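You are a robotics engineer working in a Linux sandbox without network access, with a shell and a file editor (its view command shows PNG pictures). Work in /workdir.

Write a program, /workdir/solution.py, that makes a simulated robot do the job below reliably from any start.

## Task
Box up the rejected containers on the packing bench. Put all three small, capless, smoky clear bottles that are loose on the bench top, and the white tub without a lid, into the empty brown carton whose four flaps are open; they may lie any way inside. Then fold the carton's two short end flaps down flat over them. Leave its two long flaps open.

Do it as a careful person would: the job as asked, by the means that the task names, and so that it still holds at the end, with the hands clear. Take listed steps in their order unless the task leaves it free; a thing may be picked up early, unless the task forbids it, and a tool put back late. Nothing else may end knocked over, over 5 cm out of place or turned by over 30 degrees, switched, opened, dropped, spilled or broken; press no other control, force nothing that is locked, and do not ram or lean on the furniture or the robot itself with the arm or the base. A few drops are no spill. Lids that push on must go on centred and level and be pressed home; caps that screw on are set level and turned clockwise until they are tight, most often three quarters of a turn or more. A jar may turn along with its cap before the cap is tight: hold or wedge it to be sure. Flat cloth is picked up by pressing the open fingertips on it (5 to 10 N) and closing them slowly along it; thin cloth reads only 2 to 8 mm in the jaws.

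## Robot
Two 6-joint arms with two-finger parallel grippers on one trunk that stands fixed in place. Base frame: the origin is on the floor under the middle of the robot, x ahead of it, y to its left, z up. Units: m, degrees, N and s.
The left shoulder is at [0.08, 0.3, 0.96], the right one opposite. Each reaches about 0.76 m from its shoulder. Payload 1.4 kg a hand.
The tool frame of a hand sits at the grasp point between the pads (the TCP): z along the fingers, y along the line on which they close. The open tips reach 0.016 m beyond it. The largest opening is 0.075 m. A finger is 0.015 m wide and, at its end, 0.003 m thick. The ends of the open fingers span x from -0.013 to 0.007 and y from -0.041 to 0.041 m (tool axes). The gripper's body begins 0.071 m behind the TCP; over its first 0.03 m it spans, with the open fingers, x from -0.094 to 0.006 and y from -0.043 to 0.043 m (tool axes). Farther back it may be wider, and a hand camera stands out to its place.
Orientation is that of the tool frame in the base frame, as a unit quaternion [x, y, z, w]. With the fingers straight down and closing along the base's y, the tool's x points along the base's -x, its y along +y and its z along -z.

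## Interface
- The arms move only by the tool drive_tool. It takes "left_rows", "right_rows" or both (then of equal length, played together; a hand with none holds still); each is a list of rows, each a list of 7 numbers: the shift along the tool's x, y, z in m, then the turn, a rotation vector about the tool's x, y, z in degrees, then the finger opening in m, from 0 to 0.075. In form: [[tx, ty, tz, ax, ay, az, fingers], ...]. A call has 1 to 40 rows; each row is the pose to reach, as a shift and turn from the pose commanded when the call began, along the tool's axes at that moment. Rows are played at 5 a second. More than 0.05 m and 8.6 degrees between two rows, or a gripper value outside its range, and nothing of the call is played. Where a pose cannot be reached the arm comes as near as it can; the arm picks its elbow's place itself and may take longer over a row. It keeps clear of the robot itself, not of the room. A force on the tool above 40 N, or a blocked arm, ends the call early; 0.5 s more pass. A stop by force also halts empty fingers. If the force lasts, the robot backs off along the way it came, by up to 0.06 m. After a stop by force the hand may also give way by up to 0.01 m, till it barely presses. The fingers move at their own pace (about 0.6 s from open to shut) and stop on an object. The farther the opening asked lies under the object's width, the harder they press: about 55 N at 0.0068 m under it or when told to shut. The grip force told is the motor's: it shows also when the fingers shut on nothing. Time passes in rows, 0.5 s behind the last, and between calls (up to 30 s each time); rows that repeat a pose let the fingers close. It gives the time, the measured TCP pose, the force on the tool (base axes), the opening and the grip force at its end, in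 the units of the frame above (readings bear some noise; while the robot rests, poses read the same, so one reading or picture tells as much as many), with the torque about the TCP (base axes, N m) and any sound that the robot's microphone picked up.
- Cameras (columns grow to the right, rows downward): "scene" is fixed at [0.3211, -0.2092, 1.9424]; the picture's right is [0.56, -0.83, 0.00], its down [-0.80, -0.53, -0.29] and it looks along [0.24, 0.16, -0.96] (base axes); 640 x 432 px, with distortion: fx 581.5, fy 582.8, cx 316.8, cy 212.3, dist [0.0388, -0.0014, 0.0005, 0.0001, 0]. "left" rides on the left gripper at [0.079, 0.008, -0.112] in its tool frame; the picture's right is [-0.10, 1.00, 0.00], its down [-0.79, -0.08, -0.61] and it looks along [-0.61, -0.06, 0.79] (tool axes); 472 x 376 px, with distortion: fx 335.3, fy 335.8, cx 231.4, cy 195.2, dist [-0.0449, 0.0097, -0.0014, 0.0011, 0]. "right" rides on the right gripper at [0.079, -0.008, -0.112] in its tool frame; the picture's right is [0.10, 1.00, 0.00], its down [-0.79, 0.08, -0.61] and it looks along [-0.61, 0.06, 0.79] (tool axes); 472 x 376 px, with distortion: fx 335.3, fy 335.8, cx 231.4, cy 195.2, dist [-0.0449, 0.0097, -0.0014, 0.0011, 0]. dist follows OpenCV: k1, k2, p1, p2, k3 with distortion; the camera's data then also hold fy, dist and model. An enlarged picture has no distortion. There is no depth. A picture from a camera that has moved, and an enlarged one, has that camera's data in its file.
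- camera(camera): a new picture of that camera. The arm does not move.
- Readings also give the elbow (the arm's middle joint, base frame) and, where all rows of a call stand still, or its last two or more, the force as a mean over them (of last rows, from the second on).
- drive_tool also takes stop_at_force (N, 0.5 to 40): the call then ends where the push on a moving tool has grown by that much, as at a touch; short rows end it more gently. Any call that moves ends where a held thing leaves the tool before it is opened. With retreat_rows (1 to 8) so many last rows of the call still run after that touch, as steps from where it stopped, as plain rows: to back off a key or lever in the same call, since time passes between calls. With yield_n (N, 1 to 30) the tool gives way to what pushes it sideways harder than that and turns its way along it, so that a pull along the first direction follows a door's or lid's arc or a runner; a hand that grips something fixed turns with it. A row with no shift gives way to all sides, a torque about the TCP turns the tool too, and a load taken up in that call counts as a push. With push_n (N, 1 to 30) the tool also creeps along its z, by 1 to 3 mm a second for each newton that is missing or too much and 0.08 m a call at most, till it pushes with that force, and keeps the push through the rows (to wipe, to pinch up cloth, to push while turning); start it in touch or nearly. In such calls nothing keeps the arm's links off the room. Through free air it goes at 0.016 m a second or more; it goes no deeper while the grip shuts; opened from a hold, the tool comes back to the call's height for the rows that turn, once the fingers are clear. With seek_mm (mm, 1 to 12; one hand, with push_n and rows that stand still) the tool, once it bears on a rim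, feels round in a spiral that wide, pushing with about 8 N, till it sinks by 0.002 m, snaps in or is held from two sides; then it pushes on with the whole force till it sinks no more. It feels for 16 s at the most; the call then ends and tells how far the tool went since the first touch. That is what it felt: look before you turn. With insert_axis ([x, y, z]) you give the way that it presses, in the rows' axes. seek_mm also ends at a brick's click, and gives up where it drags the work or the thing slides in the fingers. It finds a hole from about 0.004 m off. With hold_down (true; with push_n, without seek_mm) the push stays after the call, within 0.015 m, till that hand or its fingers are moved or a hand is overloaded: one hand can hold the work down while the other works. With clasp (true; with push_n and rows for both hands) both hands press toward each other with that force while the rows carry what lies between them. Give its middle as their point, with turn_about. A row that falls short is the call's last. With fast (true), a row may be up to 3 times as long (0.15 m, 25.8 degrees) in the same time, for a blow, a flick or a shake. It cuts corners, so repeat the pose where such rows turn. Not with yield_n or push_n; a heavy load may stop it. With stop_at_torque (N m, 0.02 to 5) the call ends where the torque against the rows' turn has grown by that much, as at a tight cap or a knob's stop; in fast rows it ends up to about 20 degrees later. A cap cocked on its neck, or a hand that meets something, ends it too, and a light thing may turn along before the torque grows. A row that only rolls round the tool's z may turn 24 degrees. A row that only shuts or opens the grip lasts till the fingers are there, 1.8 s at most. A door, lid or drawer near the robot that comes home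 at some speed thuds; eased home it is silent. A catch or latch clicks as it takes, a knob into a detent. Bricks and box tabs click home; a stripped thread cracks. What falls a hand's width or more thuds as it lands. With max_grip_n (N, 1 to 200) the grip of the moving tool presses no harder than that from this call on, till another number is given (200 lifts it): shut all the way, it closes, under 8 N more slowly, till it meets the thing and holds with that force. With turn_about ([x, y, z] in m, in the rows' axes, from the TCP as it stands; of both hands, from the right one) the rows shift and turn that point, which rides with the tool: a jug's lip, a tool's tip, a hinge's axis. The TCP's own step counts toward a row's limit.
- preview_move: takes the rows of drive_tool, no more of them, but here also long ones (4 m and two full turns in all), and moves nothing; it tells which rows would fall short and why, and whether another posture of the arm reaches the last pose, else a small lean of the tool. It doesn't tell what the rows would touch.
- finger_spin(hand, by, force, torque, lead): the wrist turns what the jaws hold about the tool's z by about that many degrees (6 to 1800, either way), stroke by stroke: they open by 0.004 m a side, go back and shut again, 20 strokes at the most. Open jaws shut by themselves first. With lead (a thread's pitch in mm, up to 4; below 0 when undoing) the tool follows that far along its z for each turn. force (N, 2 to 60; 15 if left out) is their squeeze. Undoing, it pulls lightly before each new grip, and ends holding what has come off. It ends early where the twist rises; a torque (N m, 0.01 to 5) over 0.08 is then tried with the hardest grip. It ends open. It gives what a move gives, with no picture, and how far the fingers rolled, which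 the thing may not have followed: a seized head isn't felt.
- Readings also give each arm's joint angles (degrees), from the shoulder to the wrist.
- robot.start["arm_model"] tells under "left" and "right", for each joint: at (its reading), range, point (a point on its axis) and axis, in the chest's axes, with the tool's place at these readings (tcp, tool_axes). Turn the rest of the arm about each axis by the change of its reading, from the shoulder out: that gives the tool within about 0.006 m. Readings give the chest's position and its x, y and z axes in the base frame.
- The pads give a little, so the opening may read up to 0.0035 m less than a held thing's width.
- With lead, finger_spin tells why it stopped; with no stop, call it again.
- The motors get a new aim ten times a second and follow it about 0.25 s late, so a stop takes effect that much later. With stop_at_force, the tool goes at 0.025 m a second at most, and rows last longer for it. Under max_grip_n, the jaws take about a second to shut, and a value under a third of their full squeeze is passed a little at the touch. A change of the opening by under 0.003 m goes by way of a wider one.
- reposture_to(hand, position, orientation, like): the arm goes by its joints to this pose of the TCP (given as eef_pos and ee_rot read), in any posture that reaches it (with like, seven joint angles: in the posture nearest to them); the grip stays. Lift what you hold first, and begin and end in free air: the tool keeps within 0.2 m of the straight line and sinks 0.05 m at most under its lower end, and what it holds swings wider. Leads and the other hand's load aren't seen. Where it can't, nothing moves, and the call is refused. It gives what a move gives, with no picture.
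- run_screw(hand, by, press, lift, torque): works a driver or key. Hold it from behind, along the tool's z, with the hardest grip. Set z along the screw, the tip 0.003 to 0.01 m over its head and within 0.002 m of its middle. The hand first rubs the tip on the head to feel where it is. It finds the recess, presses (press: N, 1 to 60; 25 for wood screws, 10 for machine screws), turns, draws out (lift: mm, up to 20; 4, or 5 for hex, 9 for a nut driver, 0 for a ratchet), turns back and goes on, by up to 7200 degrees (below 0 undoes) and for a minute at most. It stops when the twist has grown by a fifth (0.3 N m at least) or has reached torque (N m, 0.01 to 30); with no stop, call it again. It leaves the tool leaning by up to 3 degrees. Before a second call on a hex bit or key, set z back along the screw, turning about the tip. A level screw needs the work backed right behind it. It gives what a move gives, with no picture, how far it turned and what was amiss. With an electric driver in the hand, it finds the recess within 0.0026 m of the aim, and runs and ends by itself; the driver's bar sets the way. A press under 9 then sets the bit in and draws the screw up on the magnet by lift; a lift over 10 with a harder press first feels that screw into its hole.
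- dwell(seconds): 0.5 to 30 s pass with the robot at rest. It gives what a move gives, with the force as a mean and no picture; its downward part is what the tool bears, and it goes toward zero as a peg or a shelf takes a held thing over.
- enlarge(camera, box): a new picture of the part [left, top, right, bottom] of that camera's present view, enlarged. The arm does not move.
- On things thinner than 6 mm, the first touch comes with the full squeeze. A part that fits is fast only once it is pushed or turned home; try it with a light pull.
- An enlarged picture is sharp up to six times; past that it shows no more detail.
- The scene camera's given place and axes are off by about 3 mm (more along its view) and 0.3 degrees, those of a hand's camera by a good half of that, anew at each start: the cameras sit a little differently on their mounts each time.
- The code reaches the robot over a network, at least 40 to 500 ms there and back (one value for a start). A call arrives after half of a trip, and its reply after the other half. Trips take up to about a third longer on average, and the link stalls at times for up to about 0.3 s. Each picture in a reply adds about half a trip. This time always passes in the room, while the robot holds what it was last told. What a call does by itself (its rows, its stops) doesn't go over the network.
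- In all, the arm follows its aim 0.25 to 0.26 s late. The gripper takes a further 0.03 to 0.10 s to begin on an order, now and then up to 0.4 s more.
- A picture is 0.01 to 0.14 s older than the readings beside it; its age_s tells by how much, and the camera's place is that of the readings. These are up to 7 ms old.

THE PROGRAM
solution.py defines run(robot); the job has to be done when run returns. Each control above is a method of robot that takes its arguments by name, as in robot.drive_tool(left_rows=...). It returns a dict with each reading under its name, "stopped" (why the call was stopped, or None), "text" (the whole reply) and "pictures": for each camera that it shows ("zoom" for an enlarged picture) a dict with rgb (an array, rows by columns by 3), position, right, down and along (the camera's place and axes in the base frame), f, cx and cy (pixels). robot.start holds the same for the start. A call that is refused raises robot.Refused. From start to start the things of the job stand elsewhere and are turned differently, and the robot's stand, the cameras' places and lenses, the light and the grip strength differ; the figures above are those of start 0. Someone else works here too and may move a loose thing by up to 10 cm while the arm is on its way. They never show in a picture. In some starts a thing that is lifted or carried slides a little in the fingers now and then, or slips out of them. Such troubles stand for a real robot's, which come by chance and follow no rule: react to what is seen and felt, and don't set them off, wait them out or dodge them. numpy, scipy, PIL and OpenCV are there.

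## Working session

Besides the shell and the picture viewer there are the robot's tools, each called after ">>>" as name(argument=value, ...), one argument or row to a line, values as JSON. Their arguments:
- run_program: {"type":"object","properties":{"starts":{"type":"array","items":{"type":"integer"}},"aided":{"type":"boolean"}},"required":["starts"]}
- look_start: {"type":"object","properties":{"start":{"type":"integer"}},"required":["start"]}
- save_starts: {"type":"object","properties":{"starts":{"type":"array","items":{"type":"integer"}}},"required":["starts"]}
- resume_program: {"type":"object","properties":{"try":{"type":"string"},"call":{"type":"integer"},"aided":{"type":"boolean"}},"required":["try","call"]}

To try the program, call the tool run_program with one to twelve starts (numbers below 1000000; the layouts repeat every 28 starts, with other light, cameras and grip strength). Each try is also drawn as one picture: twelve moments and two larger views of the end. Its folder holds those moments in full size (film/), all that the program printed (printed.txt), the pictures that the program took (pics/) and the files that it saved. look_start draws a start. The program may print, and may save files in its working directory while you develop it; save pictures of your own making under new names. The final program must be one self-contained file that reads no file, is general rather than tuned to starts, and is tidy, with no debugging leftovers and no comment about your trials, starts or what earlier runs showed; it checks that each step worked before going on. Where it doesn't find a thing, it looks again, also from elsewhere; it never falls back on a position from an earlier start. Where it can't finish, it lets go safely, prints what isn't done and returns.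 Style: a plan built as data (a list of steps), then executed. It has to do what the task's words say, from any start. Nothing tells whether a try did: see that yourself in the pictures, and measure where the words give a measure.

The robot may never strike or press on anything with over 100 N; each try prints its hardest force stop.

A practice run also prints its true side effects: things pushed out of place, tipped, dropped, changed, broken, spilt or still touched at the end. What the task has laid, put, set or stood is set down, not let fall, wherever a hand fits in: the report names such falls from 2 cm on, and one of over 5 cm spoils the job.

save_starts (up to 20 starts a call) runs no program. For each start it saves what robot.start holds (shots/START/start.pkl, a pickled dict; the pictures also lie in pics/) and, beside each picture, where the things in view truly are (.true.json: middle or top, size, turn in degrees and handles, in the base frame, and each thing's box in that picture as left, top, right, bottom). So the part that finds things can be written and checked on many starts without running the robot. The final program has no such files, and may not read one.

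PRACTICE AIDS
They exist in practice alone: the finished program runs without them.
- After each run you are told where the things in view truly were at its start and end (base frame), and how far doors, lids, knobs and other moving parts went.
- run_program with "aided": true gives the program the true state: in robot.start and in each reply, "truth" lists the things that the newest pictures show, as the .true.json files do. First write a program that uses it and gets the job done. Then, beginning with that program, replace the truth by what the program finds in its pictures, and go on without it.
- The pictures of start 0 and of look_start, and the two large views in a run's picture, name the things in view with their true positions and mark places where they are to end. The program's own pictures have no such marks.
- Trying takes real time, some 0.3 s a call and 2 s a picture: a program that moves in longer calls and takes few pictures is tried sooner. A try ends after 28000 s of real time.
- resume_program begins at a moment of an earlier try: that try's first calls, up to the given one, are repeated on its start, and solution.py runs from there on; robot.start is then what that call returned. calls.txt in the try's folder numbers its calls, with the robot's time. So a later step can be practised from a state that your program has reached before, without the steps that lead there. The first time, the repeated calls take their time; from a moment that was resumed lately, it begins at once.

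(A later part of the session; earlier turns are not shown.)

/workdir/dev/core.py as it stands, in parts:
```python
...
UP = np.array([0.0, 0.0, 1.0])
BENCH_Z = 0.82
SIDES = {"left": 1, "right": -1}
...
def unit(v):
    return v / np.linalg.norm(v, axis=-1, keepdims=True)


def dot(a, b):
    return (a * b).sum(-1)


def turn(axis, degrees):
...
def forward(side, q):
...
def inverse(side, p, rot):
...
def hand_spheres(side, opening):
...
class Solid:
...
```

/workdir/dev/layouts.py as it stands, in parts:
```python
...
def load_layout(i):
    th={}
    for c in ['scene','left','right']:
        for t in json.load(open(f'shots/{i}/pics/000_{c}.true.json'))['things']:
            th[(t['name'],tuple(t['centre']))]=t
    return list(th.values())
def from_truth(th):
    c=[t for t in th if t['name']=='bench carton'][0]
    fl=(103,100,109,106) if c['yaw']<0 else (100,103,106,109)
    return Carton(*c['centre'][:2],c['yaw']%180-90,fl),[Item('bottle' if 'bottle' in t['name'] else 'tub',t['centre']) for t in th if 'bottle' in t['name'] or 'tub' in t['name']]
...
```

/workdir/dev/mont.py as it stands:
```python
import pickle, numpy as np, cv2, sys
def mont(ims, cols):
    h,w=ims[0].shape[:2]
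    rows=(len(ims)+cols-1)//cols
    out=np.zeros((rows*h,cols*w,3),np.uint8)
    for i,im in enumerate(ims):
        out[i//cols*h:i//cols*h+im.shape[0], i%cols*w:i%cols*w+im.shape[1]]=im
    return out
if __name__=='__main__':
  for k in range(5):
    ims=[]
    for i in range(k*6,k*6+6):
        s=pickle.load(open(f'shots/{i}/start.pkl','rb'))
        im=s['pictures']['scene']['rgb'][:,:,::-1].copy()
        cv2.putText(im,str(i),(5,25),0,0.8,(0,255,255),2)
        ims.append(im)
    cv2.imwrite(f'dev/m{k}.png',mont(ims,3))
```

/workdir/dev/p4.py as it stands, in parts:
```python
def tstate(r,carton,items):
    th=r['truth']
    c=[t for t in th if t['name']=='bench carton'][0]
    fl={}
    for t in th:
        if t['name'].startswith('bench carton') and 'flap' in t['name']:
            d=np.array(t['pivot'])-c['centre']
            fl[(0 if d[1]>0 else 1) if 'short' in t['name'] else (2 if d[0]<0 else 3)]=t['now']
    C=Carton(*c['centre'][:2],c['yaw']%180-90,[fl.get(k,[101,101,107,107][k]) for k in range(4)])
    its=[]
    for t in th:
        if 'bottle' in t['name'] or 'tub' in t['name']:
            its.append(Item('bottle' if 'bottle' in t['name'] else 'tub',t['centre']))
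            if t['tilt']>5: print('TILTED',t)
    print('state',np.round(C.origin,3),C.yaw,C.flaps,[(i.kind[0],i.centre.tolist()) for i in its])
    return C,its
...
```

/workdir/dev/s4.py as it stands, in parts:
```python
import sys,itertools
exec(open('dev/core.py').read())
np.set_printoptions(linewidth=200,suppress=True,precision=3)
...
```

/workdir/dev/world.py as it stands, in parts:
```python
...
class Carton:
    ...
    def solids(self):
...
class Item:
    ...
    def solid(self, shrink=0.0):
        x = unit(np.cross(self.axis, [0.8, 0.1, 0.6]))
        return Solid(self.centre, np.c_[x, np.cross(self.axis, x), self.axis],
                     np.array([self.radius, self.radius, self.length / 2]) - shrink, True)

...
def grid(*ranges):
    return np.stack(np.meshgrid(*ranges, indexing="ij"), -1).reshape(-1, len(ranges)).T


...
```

View /workdir/dev/v.png

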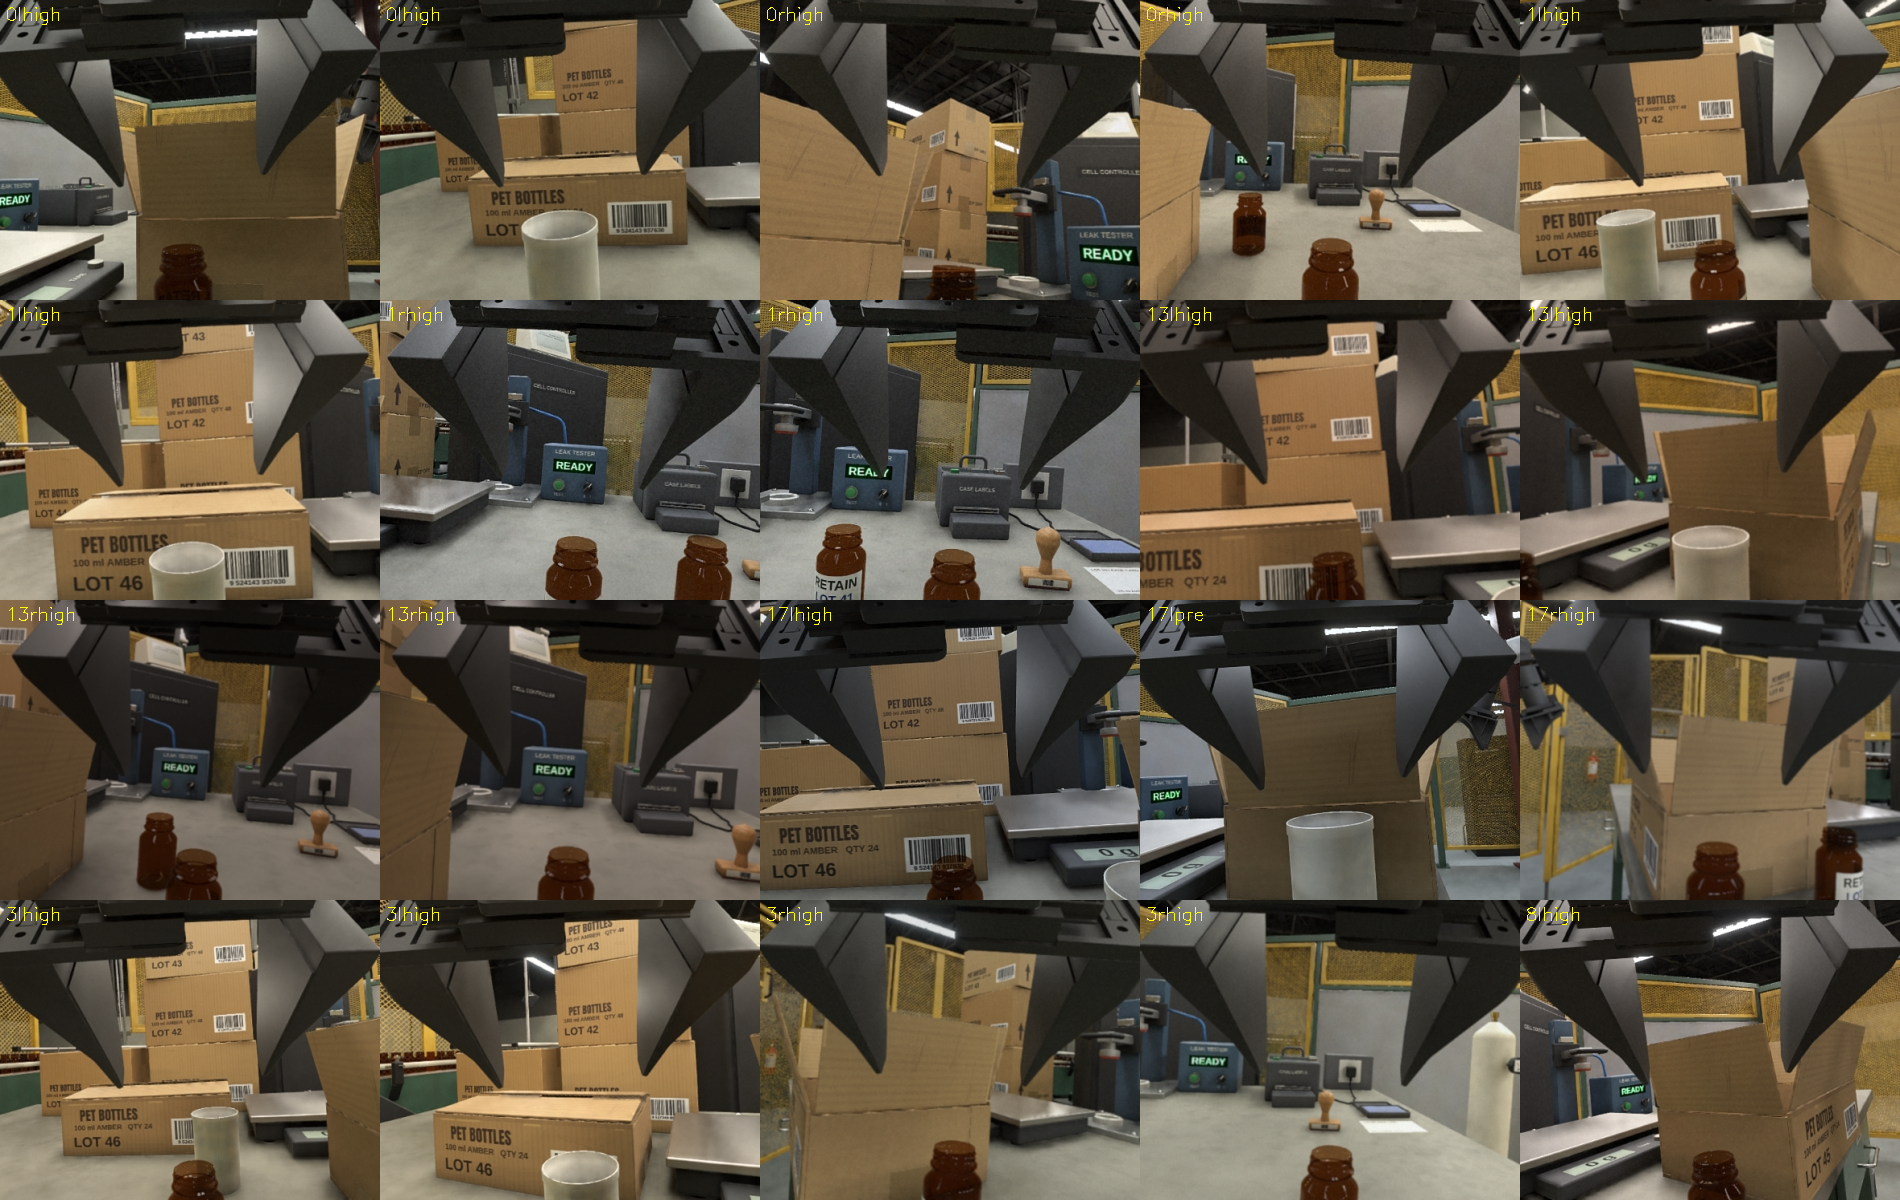

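```bash
cd /workdir; cat > dev/vis0.py <<'E'

from scipy.ndimage import map_coordinates
CORNERS = grid([-1, 1], [-1, 1], [-1, 1]).T


class View:
    def __init__(self, picture, white=None):
        lens = np.array([[picture["f"], 0, picture["cx"]], [0, picture.get("fy", picture["f"]), picture["cy"]], [0, 0, 1]])
        rgb = np.ascontiguousarray(picture["rgb"])
        self.size = rgb.shape[1::-1]
        if picture.get("dist") is not None:
            maps = cv2.initUndistortRectifyMap(lens, np.array(picture["dist"]), None, lens, self.size, cv2.CV_32FC1)
            rgb = cv2.remap(rgb, *maps, cv2.INTER_CUBIC, borderMode=cv2.BORDER_REPLICATE)
        self.rgb = rgb
        self.focal, self.centre = np.diag(lens)[:2], lens[:2, 2]
        self.position = np.array(picture["position"])
        self.axes = Rotation.from_matrix(np.c_[picture["right"], picture["down"], picture["along"]]).as_matrix()
        log = np.log(cv2.GaussianBlur(rgb.astype(np.float32), (0, 0), 0.8) + 6)
        self.colour = np.dstack([log[..., 0] - log[..., 1], log[..., 1] - log[..., 2], log[..., 1]])
        self.clear = np.ones(rgb.shape[:2], np.uint8)

    def local(self, points):
        return (points - self.position) @ self.axes

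    def pixels(self, local):
        return self.centre + self.focal * local[..., :2] / np.maximum(local[..., 2:], 0.01)

    def project(self, points):
        return self.pixels(self.local(points))

    def hide(self, local, margin):
        hull = cv2.convexHull(self.pixels(local).round().astype(np.int32))
        cv2.fillConvexPoly(self.clear, hull, 0)
        cv2.polylines(self.clear, [hull], True, 0, 2 * margin)

    def bench_colour(self):
        x, y = grid(np.arange(0.55, 0.73, 0.01), np.arange(-0.6, 0.6, 0.01))
        uv = self.project(np.c_[x, y, np.full(len(x), BENCH_Z)])
        colours = read(self.colour, uv[read(self.clear, uv) > 0])
        grey = np.abs(colours[:, :2] - [0.03, 0.1]).max(1) < 0.14
        return np.median(colours[grey], 0)

    def cardboard(self, bench):
        red, yellow = np.moveaxis(self.colour[..., :2] - bench[:2], -1, 0)
        return ramp(red + yellow, 0.08, 0.3) * ramp(yellow - red, 0.32, 0.2) * ramp(red, 0.5, 0.35) * ramp(self.colour[..., 2] - bench[2], -1.6, -1.2)


def ramp(value, zero, one):
    return np.clip((value - zero) / (one - zero), 0, 1).astype(np.float32)


def read(image, uv):
    shape = uv.shape[:-1]
    flat = np.resize(uv.reshape(-1, 2).astype(np.float32), (-(-uv.size // 2048) or 1, 1024, 2))
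    values = cv2.remap(image, flat, None, cv2.INTER_LINEAR)
    return values.reshape(-1, *image.shape[2:])[:uv.size // 2].reshape(shape + image.shape[2:])


def outline(view, pieces, spacing=4.0):
    covered = np.zeros(view.clear.shape, np.uint8)
    ends, shares, normals, first = [], [], [], 0
    for piece in pieces:
        uv = view.pixels(piece)
        hull = cv2.convexHull(uv.astype(np.float32), returnPoints=False)[:, 0]
        cv2.fillConvexPoly(covered, (16 * uv[hull]).round().astype(np.int32), 1, shift=4)
        pairs = np.c_[hull, np.roll(hull, -1)]
        sides = uv[pairs[:, 1]] - uv[pairs[:, 0]]
        walked = np.r_[0, np.cumsum(np.linalg.norm(sides, axis=1))]
        places = np.interp(np.arange(0.5, walked[-1], spacing), walked, np.arange(len(walked)))
        side = places.astype(int)
        ends.append(first + pairs[side])
        shares.append(places - side)
        normals.append(unit(sides[side])[:, ::-1] * [1, -1])
        first += len(piece)
    ends, shares, normals = np.vstack(ends), np.concatenate(shares)[:, None], np.vstack(normals)

    def place(moved):
        corners = np.vstack(moved)
        return view.pixels((1 - shares) * corners[ends[:, 0]] + shares * corners[ends[:, 1]])

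    uv = place(pieces)
    keep = (read(covered, uv + 2.5 * normals) == 0) & (read(view.clear, uv) > 0)
    ends, shares = ends[keep], shares[keep]
    return place, normals[keep]


def fit_outline(sights, model, spread, start=None, widths=(16, 10, 6, 4, 2.5, 1.5, 1.2)):
    spread = np.array(spread, float)
    params = np.zeros(len(spread)) if start is None else start / spread
    for width in widths:
        steps = np.arange(-int(4 * width) - 2, int(4 * width) + 3.0)
        shapes = [model(p * spread) for p in params + np.vstack([0 * spread, 0.01 * np.eye(len(spread))])]
        slopes, edges = [], []
        for k, (view, likeness) in enumerate(sights):
            place, normals = outline(view, shapes[0][k])
            uv = np.array([place(shape[k]) for shape in shapes])
            slopes.append(100 * dot(uv[1:] - uv[0], normals).T)
            across = uv[0][:, None] + normals[:, None] * steps[:, None]
            profile, clear = read(likeness, across), read(view.clear, across)
            edges.append(np.maximum(profile[:, :-4] - profile[:, 4:], 0) ** 2 * clear[:, :-4] * clear[:, 4:])
        slopes, edges, steps = np.vstack(slopes), np.vstack(edges), steps[2:-2]
        change = np.zeros(len(spread))
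        for _ in range(8):
            near = edges * np.exp(-0.5 * ((steps - (slopes @ change)[:, None]) / width) ** 2)
            mass = near.sum(1)
            weight = mass / (mass + 0.5)
            offsets = near @ steps / (mass + 1e-9)
            weighted = slopes.T * weight / (4 * width ** 2)
            change = np.linalg.solve(weighted @ slopes + np.eye(len(spread)), weighted @ offsets - params)
        params = params + change
    fit_outline.info = (weighted @ slopes) / np.outer(spread, spread)
    return params * spread, weight.mean() if len(weight) else 0.0


def box_corners(solid):
    return solid.centre + (CORNERS * solid.half) @ solid.axes.T


def hide_hand(view, side, p, rot, opening):
    spheres = hand_spheres(side, opening)
    fingers = spheres[spheres[:, 3] < 0.003, :3]
    for finger in np.split(fingers, 2):
        view.hide(view.local(p + finger[(finger[:, 2] > -0.07)] @ rot.T), 7)
    view.clear[-75:] = 0
E
cat > dev/v1.py <<'E'
import sys,pickle,glob,time; sys.path.insert(0,'dev')
for f in('core','world','dbg','layouts','vis0'): exec(open(f'dev/{f}.py').read())
from mont import mont
np.set_printoptions(precision=1,suppress=True,linewidth=200)
def draw(view,pieces,like=None,flip=True):
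    im=view.rgb[:,:,::-1].copy() if like is None else np.dstack([(like*200).astype(np.uint8)]*3)
    im[view.clear==0]//=2; im[view.clear==0,0]+=60
    place,n=outline(view,pieces)
    for u in place(pieces): cv2.circle(im,tuple((u*16).round().astype(int)),12,(0,255,0),-1,cv2.LINE_AA,4)
    return im[::-1,::-1].copy() if flip else im
def truth_carton(run):
    return from_truth(load_layout(int(run.split('start')[1])%28))[0]
def hand_pose(rep,s): return np.array(rep[s+'_eef_pos']),Rotation.from_quat(rep[s+'_ee_rot']).as_matrix()
if __name__=='__main__':
  ims=[]
  for run in sorted(glob.glob('runs/006*')):
    C=truth_carton(run); P=[box_corners(s) for s in C.solids()]; white={}; n=0
    for tag,cam,r,rep in pickle.load(open(run+'/log.pkl','rb')):
        if cam not in SIDES: continue
        v=View(r['pictures'][cam]); hide_hand(v,cam,*hand_pose(r if cam+'_eef_pos' in r else rep,cam),rep[cam+'_opening'])
        if tag=='parked': white[cam]=v.bench_colour(); print(run,cam,white[cam]*100)
        if tag!='view': continue
        n+=1
        if n%6!=1: continue
        like=v.cardboard(white[cam]); L=[v.local(p) for p in P]
        def model(t):
            R=Rotation.from_rotvec(t[:3]).as_matrix(); return [[l@R.T+t[3:] for l in L]]
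        t0=time.time(); t,q=fit_outline([(v,like)],model,[0.05]*3+[0.01]*3,widths=(25,16,10,6,4,2.5,1.5,1.2))
        print(np.degrees(t[:3]),t[3:]*1e3,round(q,2),round(time.time()-t0,2))
        ims.append(draw(v,model(t)[0],like if len(sys.argv)>1 else None))
  cv2.imwrite('dev/v.png',mont(ims[:16],4))
E
python3 dev/v1.py 1
```

```text
runs/006_start0 left [  1.9  13.4 504.5]
runs/006_start0 right [  5.   12.3 518.7]
[-2.6 -0.4  1.5] [1.2 9.2 4. ] 0.6 0.02
[-1.   1.1  2.9] [ 2.7  8.1 -2.5] 0.54 0.02
[ 0.4 -0.3 -1.8] [3.4 5.1 1.8] 0.77 0.02
[ 1.5  0.6 -2. ] [ 2.2  2.3 -0.8] 0.53 0.02
runs/006_start1 left [  4.7  12.6 526.9]
runs/006_start1 right [ -0.6   4.4 515.8]
[-0.2  0.1 -0.5] [ 1.8 -5.2 -0.2] 0.67 0.01
[0.6 0.4 0.7] [-4.8  3.9  3.3] 0.76 0.01
[-0.3  1.4 -0.3] [-7.1 -2.   2.1] 0.56 0.02
[ 0.2  0.3 -0.6] [ 0.2 -0.9 -0.6] 0.78 0.01
runs/006_start13 left [  9.3  14.6 508.8]
runs/006_start13 right [  7.2   9.7 506.2]
[-0.9 -0.3  0.7] [-3.3  0.5  5.9] 0.75 0.02
[-0.4 -0.3  0.2] [1.2 3.1 3.5] 0.75 0.02
[ 0.7 -0.6 -0.2] [ 2.4 -0.9  5.5] 0.41 0.01
[-0.6 -0.3  0.4] [0.3 0.6 2.5] 0.75 0.02
runs/006_start17 left [ -1.5   3.5 501.7]
runs/006_start17 right [ -0.4   2.6 506.7]
[ 1.8 -1.2  0.5] [3.2 4.  2.2] 0.49 0.02
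[-0.3 -1.5  0.1] [4.3 2.7 0.9] 0.63 0.02
[-0.8  0.7 -0.6] [-1.7  2.9 -0.7] 0.65 0.02
[-0.5  1.5  0.6] [-1.6  3.6 -0.1] 0.63 0.01
runs/006_start3 left [  5.5  15.4 509.3]
runs/006_start3 right [  1.4  10.9 518.4]
[ 0.6 -1.7  0.4] [2.5 6.1 2.6] 0.57 0.02
[ 1.5 -1.8 -0.1] [1.4 4.5 0.1] 0.73 0.01
[0. 1. 0.] [-5.2 -1.1 -4.1] 0.41 0.02
[-0.   1.3 -0.5] [-8.7  3.9 -4.8] 0.6 0.02
runs/006_start8 left [  5.4  10.3 507.9]
runs/006_start8 right [  5.5   8.8 518.4]
[ 1.5  1.9 -0.8] [-7.   8.7  1.5] 0.65 0.02
[-0.2  2.  -2. ] [-5.8  3.   2.7] 0.71 0.02
[ 1.1 -0.8 -0.4] [ 0.8  7.3 -4.2] 0.43 0.02
[-1.7 -0.6  0.4] [1.6 4.6 0.5] 0.56 0.02
```

View /workdir/dev/v.png

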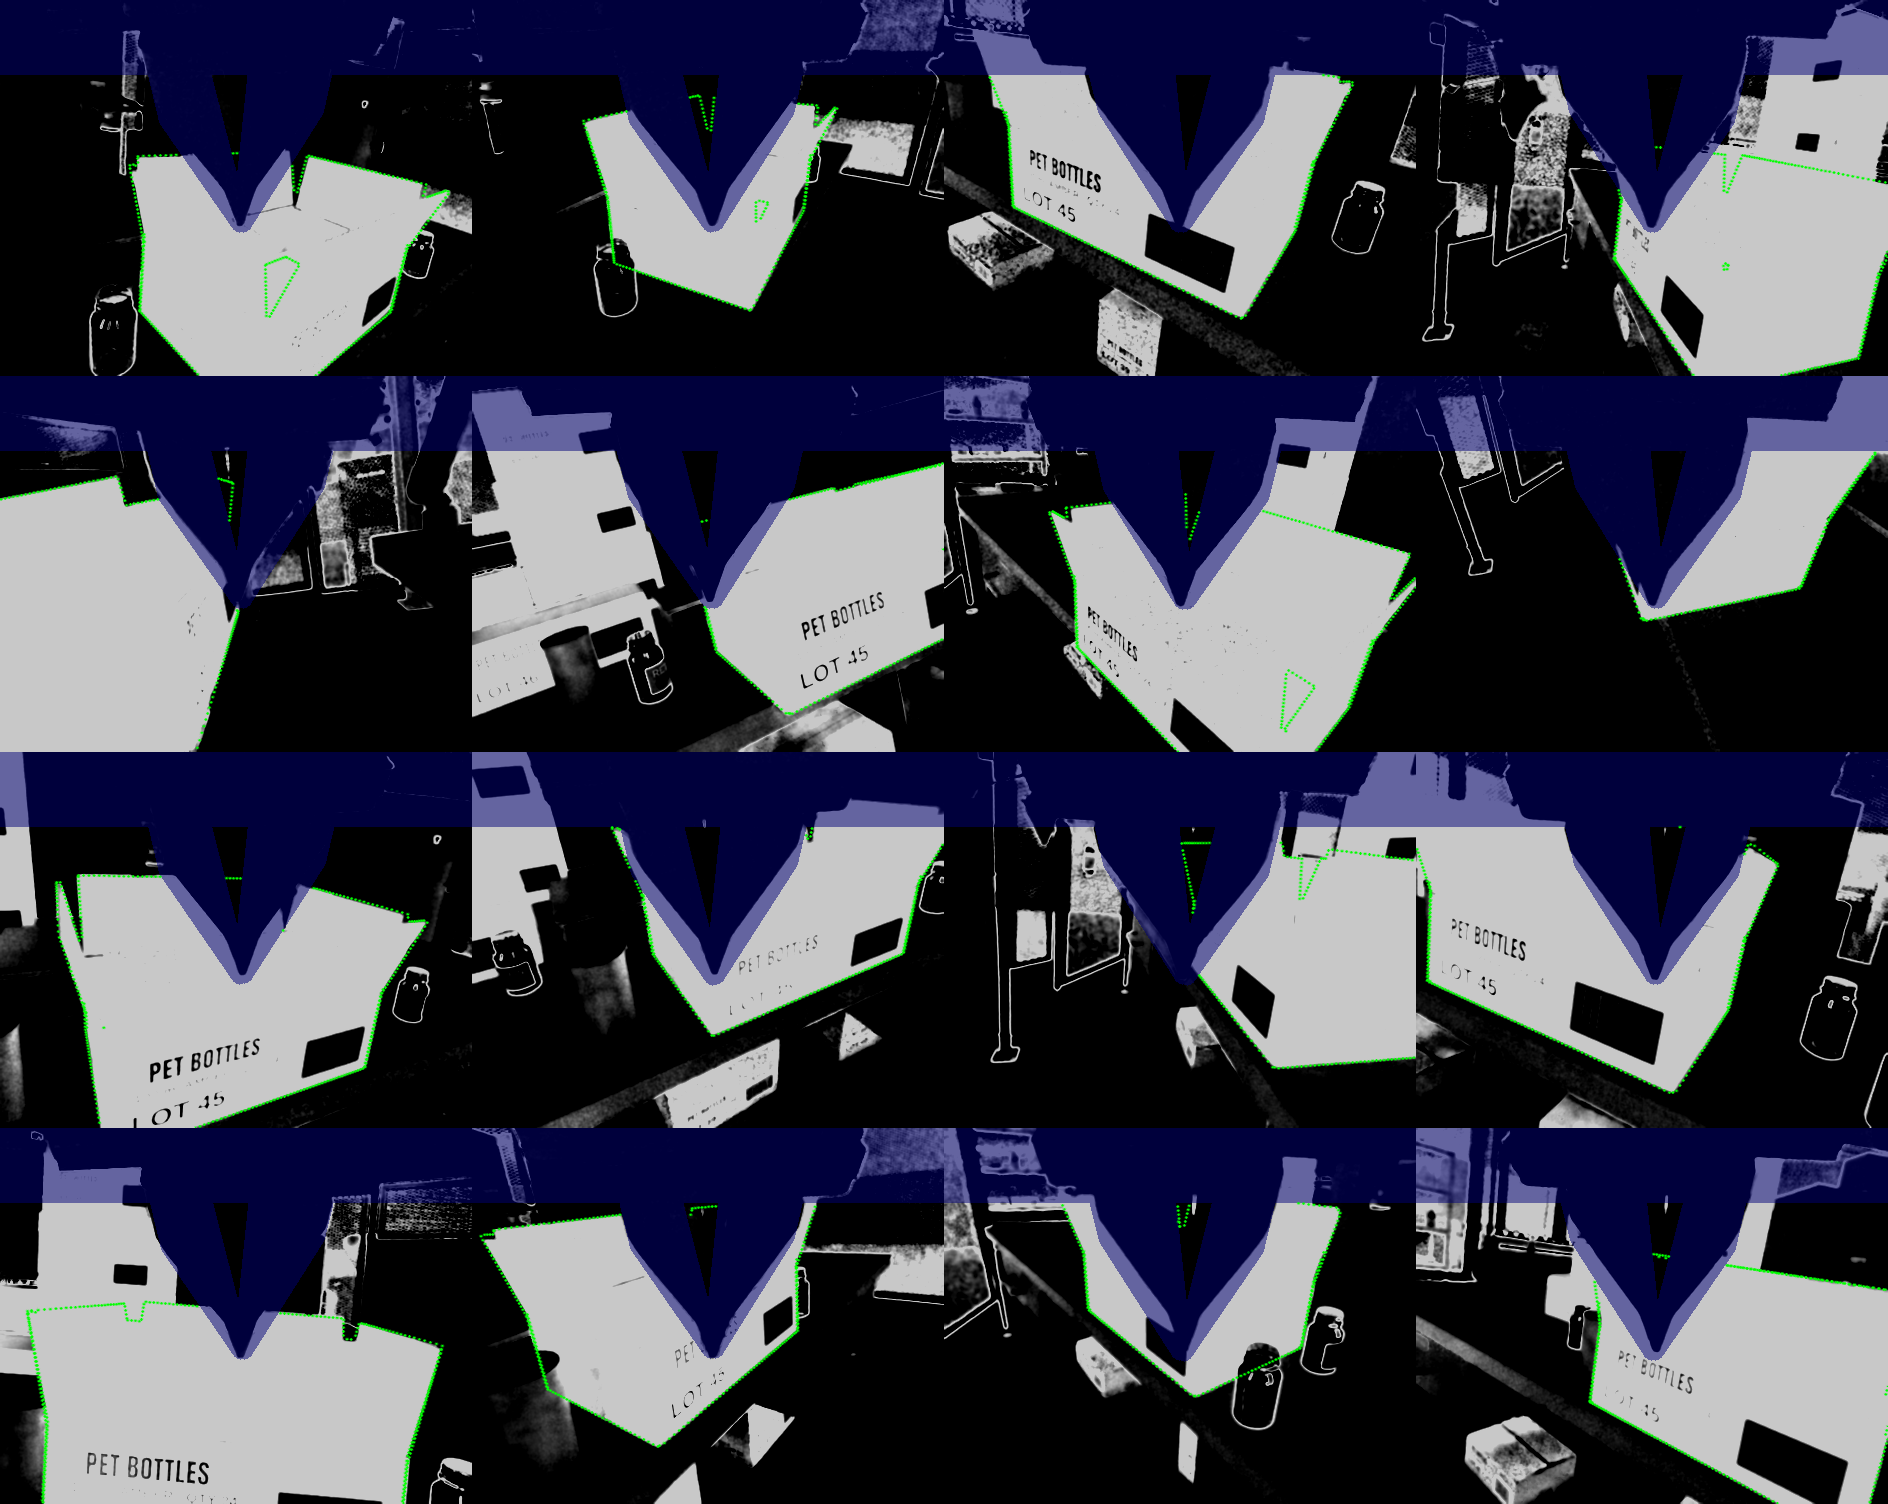

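```bash
cd /workdir; python3 - <<'E'
s=open('dev/vis0.py').read()
s=s[:s.index('def hide_hand')]+'''def hide_hand(view, side, p, rot, opening):
    for sign in (-1, 1):
        finger = [(x, sign * (opening / 2 + y), z) for z, back, thick in FINGER for x in (0.006, back) for y in (0, thick)]
        view.hide(view.local(p + np.array(finger) @ rot.T), 4)
    view.clear[-75:] = 0
FINGER = [(0.016, -0.008, 0.003), (0.002, -0.017, 0.006), (-0.014, -0.029, 0.010),
               (-0.030, -0.047, 0.016), (-0.047, -0.091, 0.024), (-0.066, -0.094, 0.024)]
'''
open('dev/vis0.py','w').write(s)
E
cat > dev/v2.py <<'E'
exec(open('dev/v1.py').read().split("if __name__")[0])
np.set_printoptions(precision=2,suppress=True,linewidth=200)
D0=np.array([0.155,0.105,0.101,0.101,0.103,0.153,0.153,0.103,0.1,0.105,0.0015])
names='bodyL bodyS flapS flapL widthS widthL hingeoutS hingeoutL hzS hzL thick'.split()
def pieces(C,D,dyaw=0):
    P=[box_corners(Solid(C.origin+(0.82+0.051)*UP,turn('z',C.yaw+dyaw),(D[1],D[0],0.051)))]
    for k,((facing,_,_,_),angle) in enumerate(zip(C.WALLS,C.flaps)):
        j=k//2; wall=turn('z',C.yaw+dyaw+facing); flap=wall@turn('y',angle-90)
        hinge=C.origin+D[6+j]*wall[:,0]+(0.82+D[8+j])*UP
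        P.append(box_corners(Solid(hinge+D[2+j]/2*flap[:,2],flap,(D[10],D[4+j],D[2+j]/2))))
    return P
def exact_carton(run,L):
    C=truth_carton(run); piv=[np.array(t['pivot']) for t in L[0][2]['truth'] if 'bench carton' in t['name'] and 'short' in t['name']]
    if len(piv)==2:
        d=piv[0]-piv[1]; C.yaw=np.degrees(np.arctan(-d[0]/d[1])); C.axes=turn('z',C.yaw)
    return C
def load_views():
  V=[]
  for run in sorted(glob.glob('runs/006*')):
    L=pickle.load(open(run+'/log.pkl','rb')); C=exact_carton(run,L); white={}
    for tag,cam,r,rep in L:
        v=View(r['pictures'][cam])
        if cam in SIDES: hide_hand(v,cam,*hand_pose(rep,cam),rep[cam+'_opening'])
        if tag=='parked': white[cam.replace('scene','zoom')]=v.bench_colour()
        if tag in('view','carton'): V.append((run,cam,v,v.cardboard(white[cam]),C,rep))
  return V
if __name__=='__main__':
  V=load_views(); D=D0.copy()
  for it in range(4):
    I=np.zeros((11,11)); b=np.zeros(11)
    for run,cam,v,like,C,rep in V:
        def model(t):
            R=Rotation.from_rotvec(t[:3]).as_matrix(); return [[v.local(l)@R.T+t[3:6] for l in pieces(C,D+t[6:])]]
        sp=[0.05]*3+[0.01]*3
        t,q=fit_outline([(v,like)],lambda t:model(np.r_[t,np.zeros(11)]),sp,widths=(25,16,10,6,4,2.5,1.5,1.2))
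        t,q=fit_outline([(v,like)],model,sp+[0.003]*11,np.r_[t,np.zeros(11)],widths=(2.5,1.5,1.2))
        A=fit_outline.info+np.diag(1/np.array(sp+[0.003]*11)**2); Cov=np.linalg.inv(A)[6:,6:]; Ai=np.linalg.inv(Cov)
        I+=Ai-np.eye(11)/0.003**2; b+=Ai@t[6:]
    pr=np.diag(1/np.array([0.00003,0.00003]+[0.002]*4+[0.0003]*4+[0.001])**2)
    D=D+np.linalg.solve(I+pr,b-pr@(D-D0)); print(dict(zip(names,(D*1e3).round(1).tolist())))
E
python3 dev/v2.py
```

```text
{'bodyL': 155.0, 'bodyS': 105.0, 'flapS': 99.8, 'flapL': 101.9, 'widthS': 101.3, 'widthL': 153.6, 'hingeoutS': 153.5, 'hingeoutL': 103.2, 'hzS': 99.9, 'hzL': 105.0, 'thick': 1.0}
{'bodyL': 155.0, 'bodyS': 105.0, 'flapS': 99.6, 'flapL': 102.3, 'widthS': 100.4, 'widthL': 153.7, 'hingeoutS': 153.6, 'hingeoutL': 103.1, 'hzS': 99.9, 'hzL': 104.9, 'thick': 1.0}
{'bodyL': 155.0, 'bodyS': 105.0, 'flapS': 99.6, 'flapL': 102.3, 'widthS': 100.0, 'widthL': 153.7, 'hingeoutS': 153.6, 'hingeoutL': 103.1, 'hzS': 99.9, 'hzL': 105.0, 'thick': 1.0}
{'bodyL': 155.0, 'bodyS': 105.0, 'flapS': 99.5, 'flapL': 102.3, 'widthS': 99.7, 'widthL': 153.7, 'hingeoutS': 153.6, 'hingeoutL': 103.1, 'hzS': 99.8, 'hzL': 105.0, 'thick': 1.0}
```

```bash
cd /workdir; cat > dev/v3.py <<'E'
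exec(open('dev/v2.py').read().split("if __name__")[0])
D=np.array([155,105,99.5,102.3,99.5,153.7,153.5,103.2,100,105,1.2])/1e3
V=load_views(); out=[]
for run,cam,v,like,C,rep in V:
    P=pieces(C,D)
    if cam in SIDES: p,R=hand_pose(rep,cam)
    else: p,R=C.origin+0.92*UP,np.eye(3)
    # world-frame error of the hand: true = Rot(t[:3]) about TCP + shift
    def model(t):
        E=Rotation.from_rotvec(t[:3]).as_matrix(); return [[v.local((l-p-t[3:])@E+p) for l in P]]
    sp=np.array([0.05]*3+[0.015]*3) if cam in SIDES else np.array([0.005]*3+[0.008,0.008,0.004])
    t,q=fit_outline([(v,like)],model,sp,widths=(25,16,10,6,4,2.5,1.5,1.2))
    if cam in SIDES: out.append((run,cam,inverse(cam,p,R)[0],t,fit_outline.info,sp,q,rep))
    else: print(run,'scene',np.degrees(t[:3]),t[3:]*1e3,q)
pickle.dump(out,open('dev/errs.pkl','wb'))
for o in out[:20]:
    sd=np.sqrt(np.diag(np.linalg.inv(o[4]+np.diag(1/o[5]**2))))
    print(o[0][-2:],o[1][0],np.degrees(o[2]).round().astype(int),np.degrees(o[3][:3]).round(1),(o[3][3:]*1e3).round(),(sd[3:]*1e3).round(1),round(o[6],2))
E
python3 dev/v3.py
cat > dev/v4.py <<'E'
import pickle
exec(open('dev/core.py').read())
np.set_printoptions(precision=2,suppress=True,linewidth=200)
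out=pickle.load(open('dev/errs.pkl','rb')); keys=sorted({o[:2] for o in out})
def design(o,mode):
    run,s,q=o[:3]; p,R,og,ax=forward(s,q); k=keys.index(o[:2])
    J=np.vstack([ax.T,np.cross(ax,p-og).T])
    pts=np.array([(og[1]+og[2])/2,(og[2]+og[3])/2,(og[3]+og[4])/2,(og[4]+p)/2-0.02*R[:,0]]); m=np.array([1.0,0.8,0.4,0.9]); after=[2,3,4,6]
    tau=np.array([sum(mm*9.8*np.cross(pt-og[j],-UP)@ax[j] for pt,mm,a in zip(pts,m,after) if a>j) for j in range(6)])
    M=np.block([[R,np.zeros((3,3))],[np.cross(R.T,-R@[0.079,0,-0.112]).T,R]])
    aim=np.sign(o[8]) if len(o)>8 else np.zeros(6)
    per=[J]; sd=[np.radians(2)]*6; glob=[np.zeros((6,0))]; gsd=[]
    if 'm' in mode: per.append(M); sd+=[np.radians(0.2)]*3+[0.002]*3
    if 'g' in mode: glob.append(J*tau); gsd+=[0.02]*6
    if 'G' in mode: per.append(J*tau); sd+=[0.001,0.001,0.002,0.004,0.005,0.005]
    if 'b' in mode: glob.append(J*np.tanh(tau/0.1)); gsd+=[0.02]*6
    if 'd' in mode: glob.append(J*aim); gsd+=[0.02]*6
    per=np.hstack(per); n=per.shape[1]; A=np.zeros((6,n*len(keys))); A[:,k*n:(k+1)*n]=per
    return np.hstack([A]+glob),np.r_[np.tile(sd,len(keys)),gsd],n
for i,o in enumerate(out):
    prev=out[i-1][2] if i and out[i-1][:2]==o[:2] else o[2]
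    out[i]=o+(o[2]-prev,)
for mode in('','m','mg','mb','md','mgb','mgG','mgbd'):
    H=0;b=0;R=[]
    for o in out:
        A,sd,n=design(o,mode); Cv=np.linalg.inv(o[4]+np.diag(1/o[5]**2))+np.diag(np.array([0.004]*3+[0.001]*3)**2); W=np.linalg.inv(Cv); R.append((A,W,o[3]))
    w=np.ones(len(R))
    for it in range(5):
        x=np.linalg.solve(sum(k*A.T@W@A for (A,W,t),k in zip(R,w))+np.diag(1/sd**2),sum(k*A.T@W@t for (A,W,t),k in zip(R,w)))
        res=np.array([t-A@x for A,W,t in R]); chi=np.array([r@W@r for r,(A,W,t) in zip(res,R)]); w=1/(1+chi/20)
    print(mode.ljust(5),'chi med %.1f'%np.median(chi),'rot',np.degrees(1.48*np.median(np.abs(res[:,:3]),0)),'pos',1.48e3*np.median(np.abs(res[:,3:]),0),'glob',np.degrees(x[n*len(keys):]))
    if mode in('m',): print(np.degrees(x[:n*len(keys)].reshape(-1,n)[:,:6]))
E
python3 dev/v4.py
```

```text
Traceback (most recent call last):
  File "/workdir/dev/v3.py", line 1, in <module>
    exec(open('dev/v2.py').read().split("if __name__")[0])
    ~~~~^^^^^^^^^^^^^^^^^^^^^^^^^^^^^^^^^^^^^^^^^^^^^^^^^^
  File "<string>", line 1
    exec(open('dev/v1.py').read().split("
                                        ^
SyntaxError: unterminated string literal (detected at line 1)
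Traceback (most recent call last):
  File "/workdir/dev/v4.py", line 4, in <module>
    out=pickle.load(open('dev/errs.pkl','rb')); keys=sorted({o[:2] for o in out})
                    ~~~~^^^^^^^^^^^^^^^^^^^^^
FileNotFoundError: [Errno 2] No such file or directory: 'dev/errs.pkl'
```

```bash
cd /workdir; sed -i '1s/.*/exec(open("dev\/v2.py").read().split("\\nif __name__")[0])/' dev/v3.py; python3 dev/v3.py; python3 dev/v4.py
```

```text
runs/006_start0 scene [ 0.08 -0.43  0.05] [1.26 1.17 4.1 ] 0.7685479367778605
runs/006_start1 scene [ 0.09  0.02 -0.02] [-0.52  2.01 -1.92] 0.7981209964988027
runs/006_start13 scene [ 0.38 -0.02 -0.12] [-4.28  6.82 -0.89] 0.7938955566995304
runs/006_start17 scene [ 0.02 -0.06  0.28] [-1.94  6.17  7.91] 0.8007666965785446
runs/006_start3 scene [ 0.05 -0.07  0.17] [ 1.47 -1.34  2.96] 0.7861716498168387
runs/006_start8 scene [ 0.02 -0.01 -0.26] [-2.09 -2.98  3.98] 0.7845344750503623
t0 l [-14   5  69  70 -21  12] [ 1.5  3.2 -0.1] [-4.  4. -8.] [2.5 1.3 2. ] 0.75
t0 l [  1   4  93  76 -38  82] [ 0.5  2.9 -0.3] [-3.  2. -0.] [1.8 2.1 2.4] 0.62
t0 l [-49   5  84  55  28 -27] [ 3.9  2.8 -0.9] [  3.  12. -12.] [1.  1.  1.1] 0.79
t0 l [-53  12  84  56  28 -49] [ 4.2  1.1 -0.6] [ -2.  13. -12.] [10.1  3.3  6.6] 0.71
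t0 l [  7  11  62  79 -36  54] [-0.5  2.9 -0.1] [-6. -2. -8.] [2.5 1.2 2.7] 0.64
t0 l [-44  38  30  97   5 -21] [ 3.2  2.6 -0.5] [ 0. 12. -5.] [1.6 0.8 1.4] 0.82
t0 l [  0  14  58  90 -27  51] [-0.4  2.9 -0.1] [-7. -1. -9.] [2.9 1.6 3.5] 0.65
t0 l [ -2   9  72  93 -21  72] [ 0.2  2.8 -0. ] [-4. -1. -4.] [7.7 7.7 9.4] 0.61
t0 l [-44   0  96  59  11 -31] [ 3.5  2.7 -0.7] [ 0. 12. -8.] [3.5 3.3 4.2] 0.81
t0 l [-44  12  59  95   0  11] [ 3.1  2.  -0.5] [-3. 10. -6.] [ 5.5  7.9 11.2] 0.8
t0 r [  8   1  75  77   9 -24] [ 1.5  1.1 -0.8] [-2. -4.  1.] [1.2 1.5 1.5] 0.73
t0 r [  0   3  78  88   8 -26] [ 1.7  0.5 -0.9] [-1. -1.  1.] [2.8 3.2 4.6] 0.8
t0 r [ 11  -9 104  53   4 -18] [ 1.6  1.5 -0.5] [-1. -4.  0.] [1.3 1.7 2.6] 0.77
t0 r [ 28  -9  68  91   5 -20] [ 0.6  1.3 -1. ] [-2. -0. -0.] [2.8 5.1 6.5] 0.58
t0 r [ -2  -9 104  57  24 -43] [ 1.6  1.2 -0.4] [-2. -1.  1.] [1.1 1.4 2.2] 0.76
t0 r [ -7   3  72  97  12 -59] [ 1.8  0.7 -1. ] [ 1. -1.  0.] [ 4.4  5.9 11.4] 0.81
t0 r [  2  16  62  92   5 -17] [ 1.9 -0.  -1.1] [-3. -3. -2.] [7.7 4.3 8.4] 0.78
t0 r [ 29 -13 101  52  -9   2] [-0.3 -2.3 -2.4] [  4.   2. -25.] [1.1 1.4 0.5] 0.52
t0 r [-24   6  79  91  43 -92] [ 1.9  0.9 -0.8] [ 1. -1.  3.] [2.6 2.7 5.7] 0.5
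t0 r [ 23  -2  78  87   6 -19] [ 1.1  0.8 -0.9] [-2. -4. -2.] [8.4 1.5 7.1] 0.77
      chi med 3.5 rot [0.3  0.34 0.27] pos [2.02 2.32 1.76] glob []
m     chi med 2.2 rot [0.25 0.35 0.25] pos [1.52 1.46 1.78] glob []
[[ 0.58  1.41 -1.04  3.6  -0.31  1.21]
 [-0.84 -0.1   0.25  0.59  1.32  0.58]
 [-0.06 -0.17  0.03  0.25 -0.02 -0.35]
 [ 0.3  -0.07 -0.47  0.38 -0.64  0.72]
 [ 0.4   0.07 -0.27  1.14 -0.5  -0.42]
 [-0.33 -0.11  0.07  0.63  0.78 -0.61]
 [-0.49  0.01 -0.24  0.45  1.58 -1.29]
 [ 0.32  0.27  0.22  0.22 -1.21  1.04]
 [-0.48 -0.78  0.33 -0.97  1.31 -2.1 ]
 [ 0.29 -0.29  0.12 -0.39 -0.83  1.55]
 [ 0.99 -0.32  0.66  0.18 -2.04  3.47]
 [ 0.02  0.01  0.45  0.85  0.18 -1.28]]
mg    chi med 2.0 rot [0.23 0.3  0.26] pos [1.37 1.46 1.76] glob [ 0.    0.05  0.06  0.42 -0.14  0.09]
mb    chi med 2.2 rot [0.24 0.33 0.24] pos [1.53 1.51 1.73] glob [ 0.    0.01 -0.01  0.26 -0.04  0.67]
md    chi med 1.9 rot [0.24 0.33 0.21] pos [1.42 1.32 1.77] glob [-0.12 -0.01 -0.01 -0.04 -0.01 -0.09]
mgb   chi med 2.0 rot [0.23 0.29 0.24] pos [1.35 1.43 1.79] glob [ 0.    0.05  0.08  0.41 -0.32  0.07  0.   -0.24 -0.37 -0.14  0.07  0.7 ]
mgG   chi med 1.7 rot [0.23 0.27 0.24] pos [1.36 1.44 1.57] glob [ 0.    0.04  0.07  0.4  -0.11  0.09]
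mgbd  chi med 1.7 rot [0.23 0.31 0.22] pos [1.34 1.2  1.76] glob [ 0.    0.04  0.08  0.39 -0.14  0.05  0.   -0.14 -0.44 -0.09  0.09  0.53 -0.11 -0.01 -0.01 -0.01 -0.01 -0.09]
```

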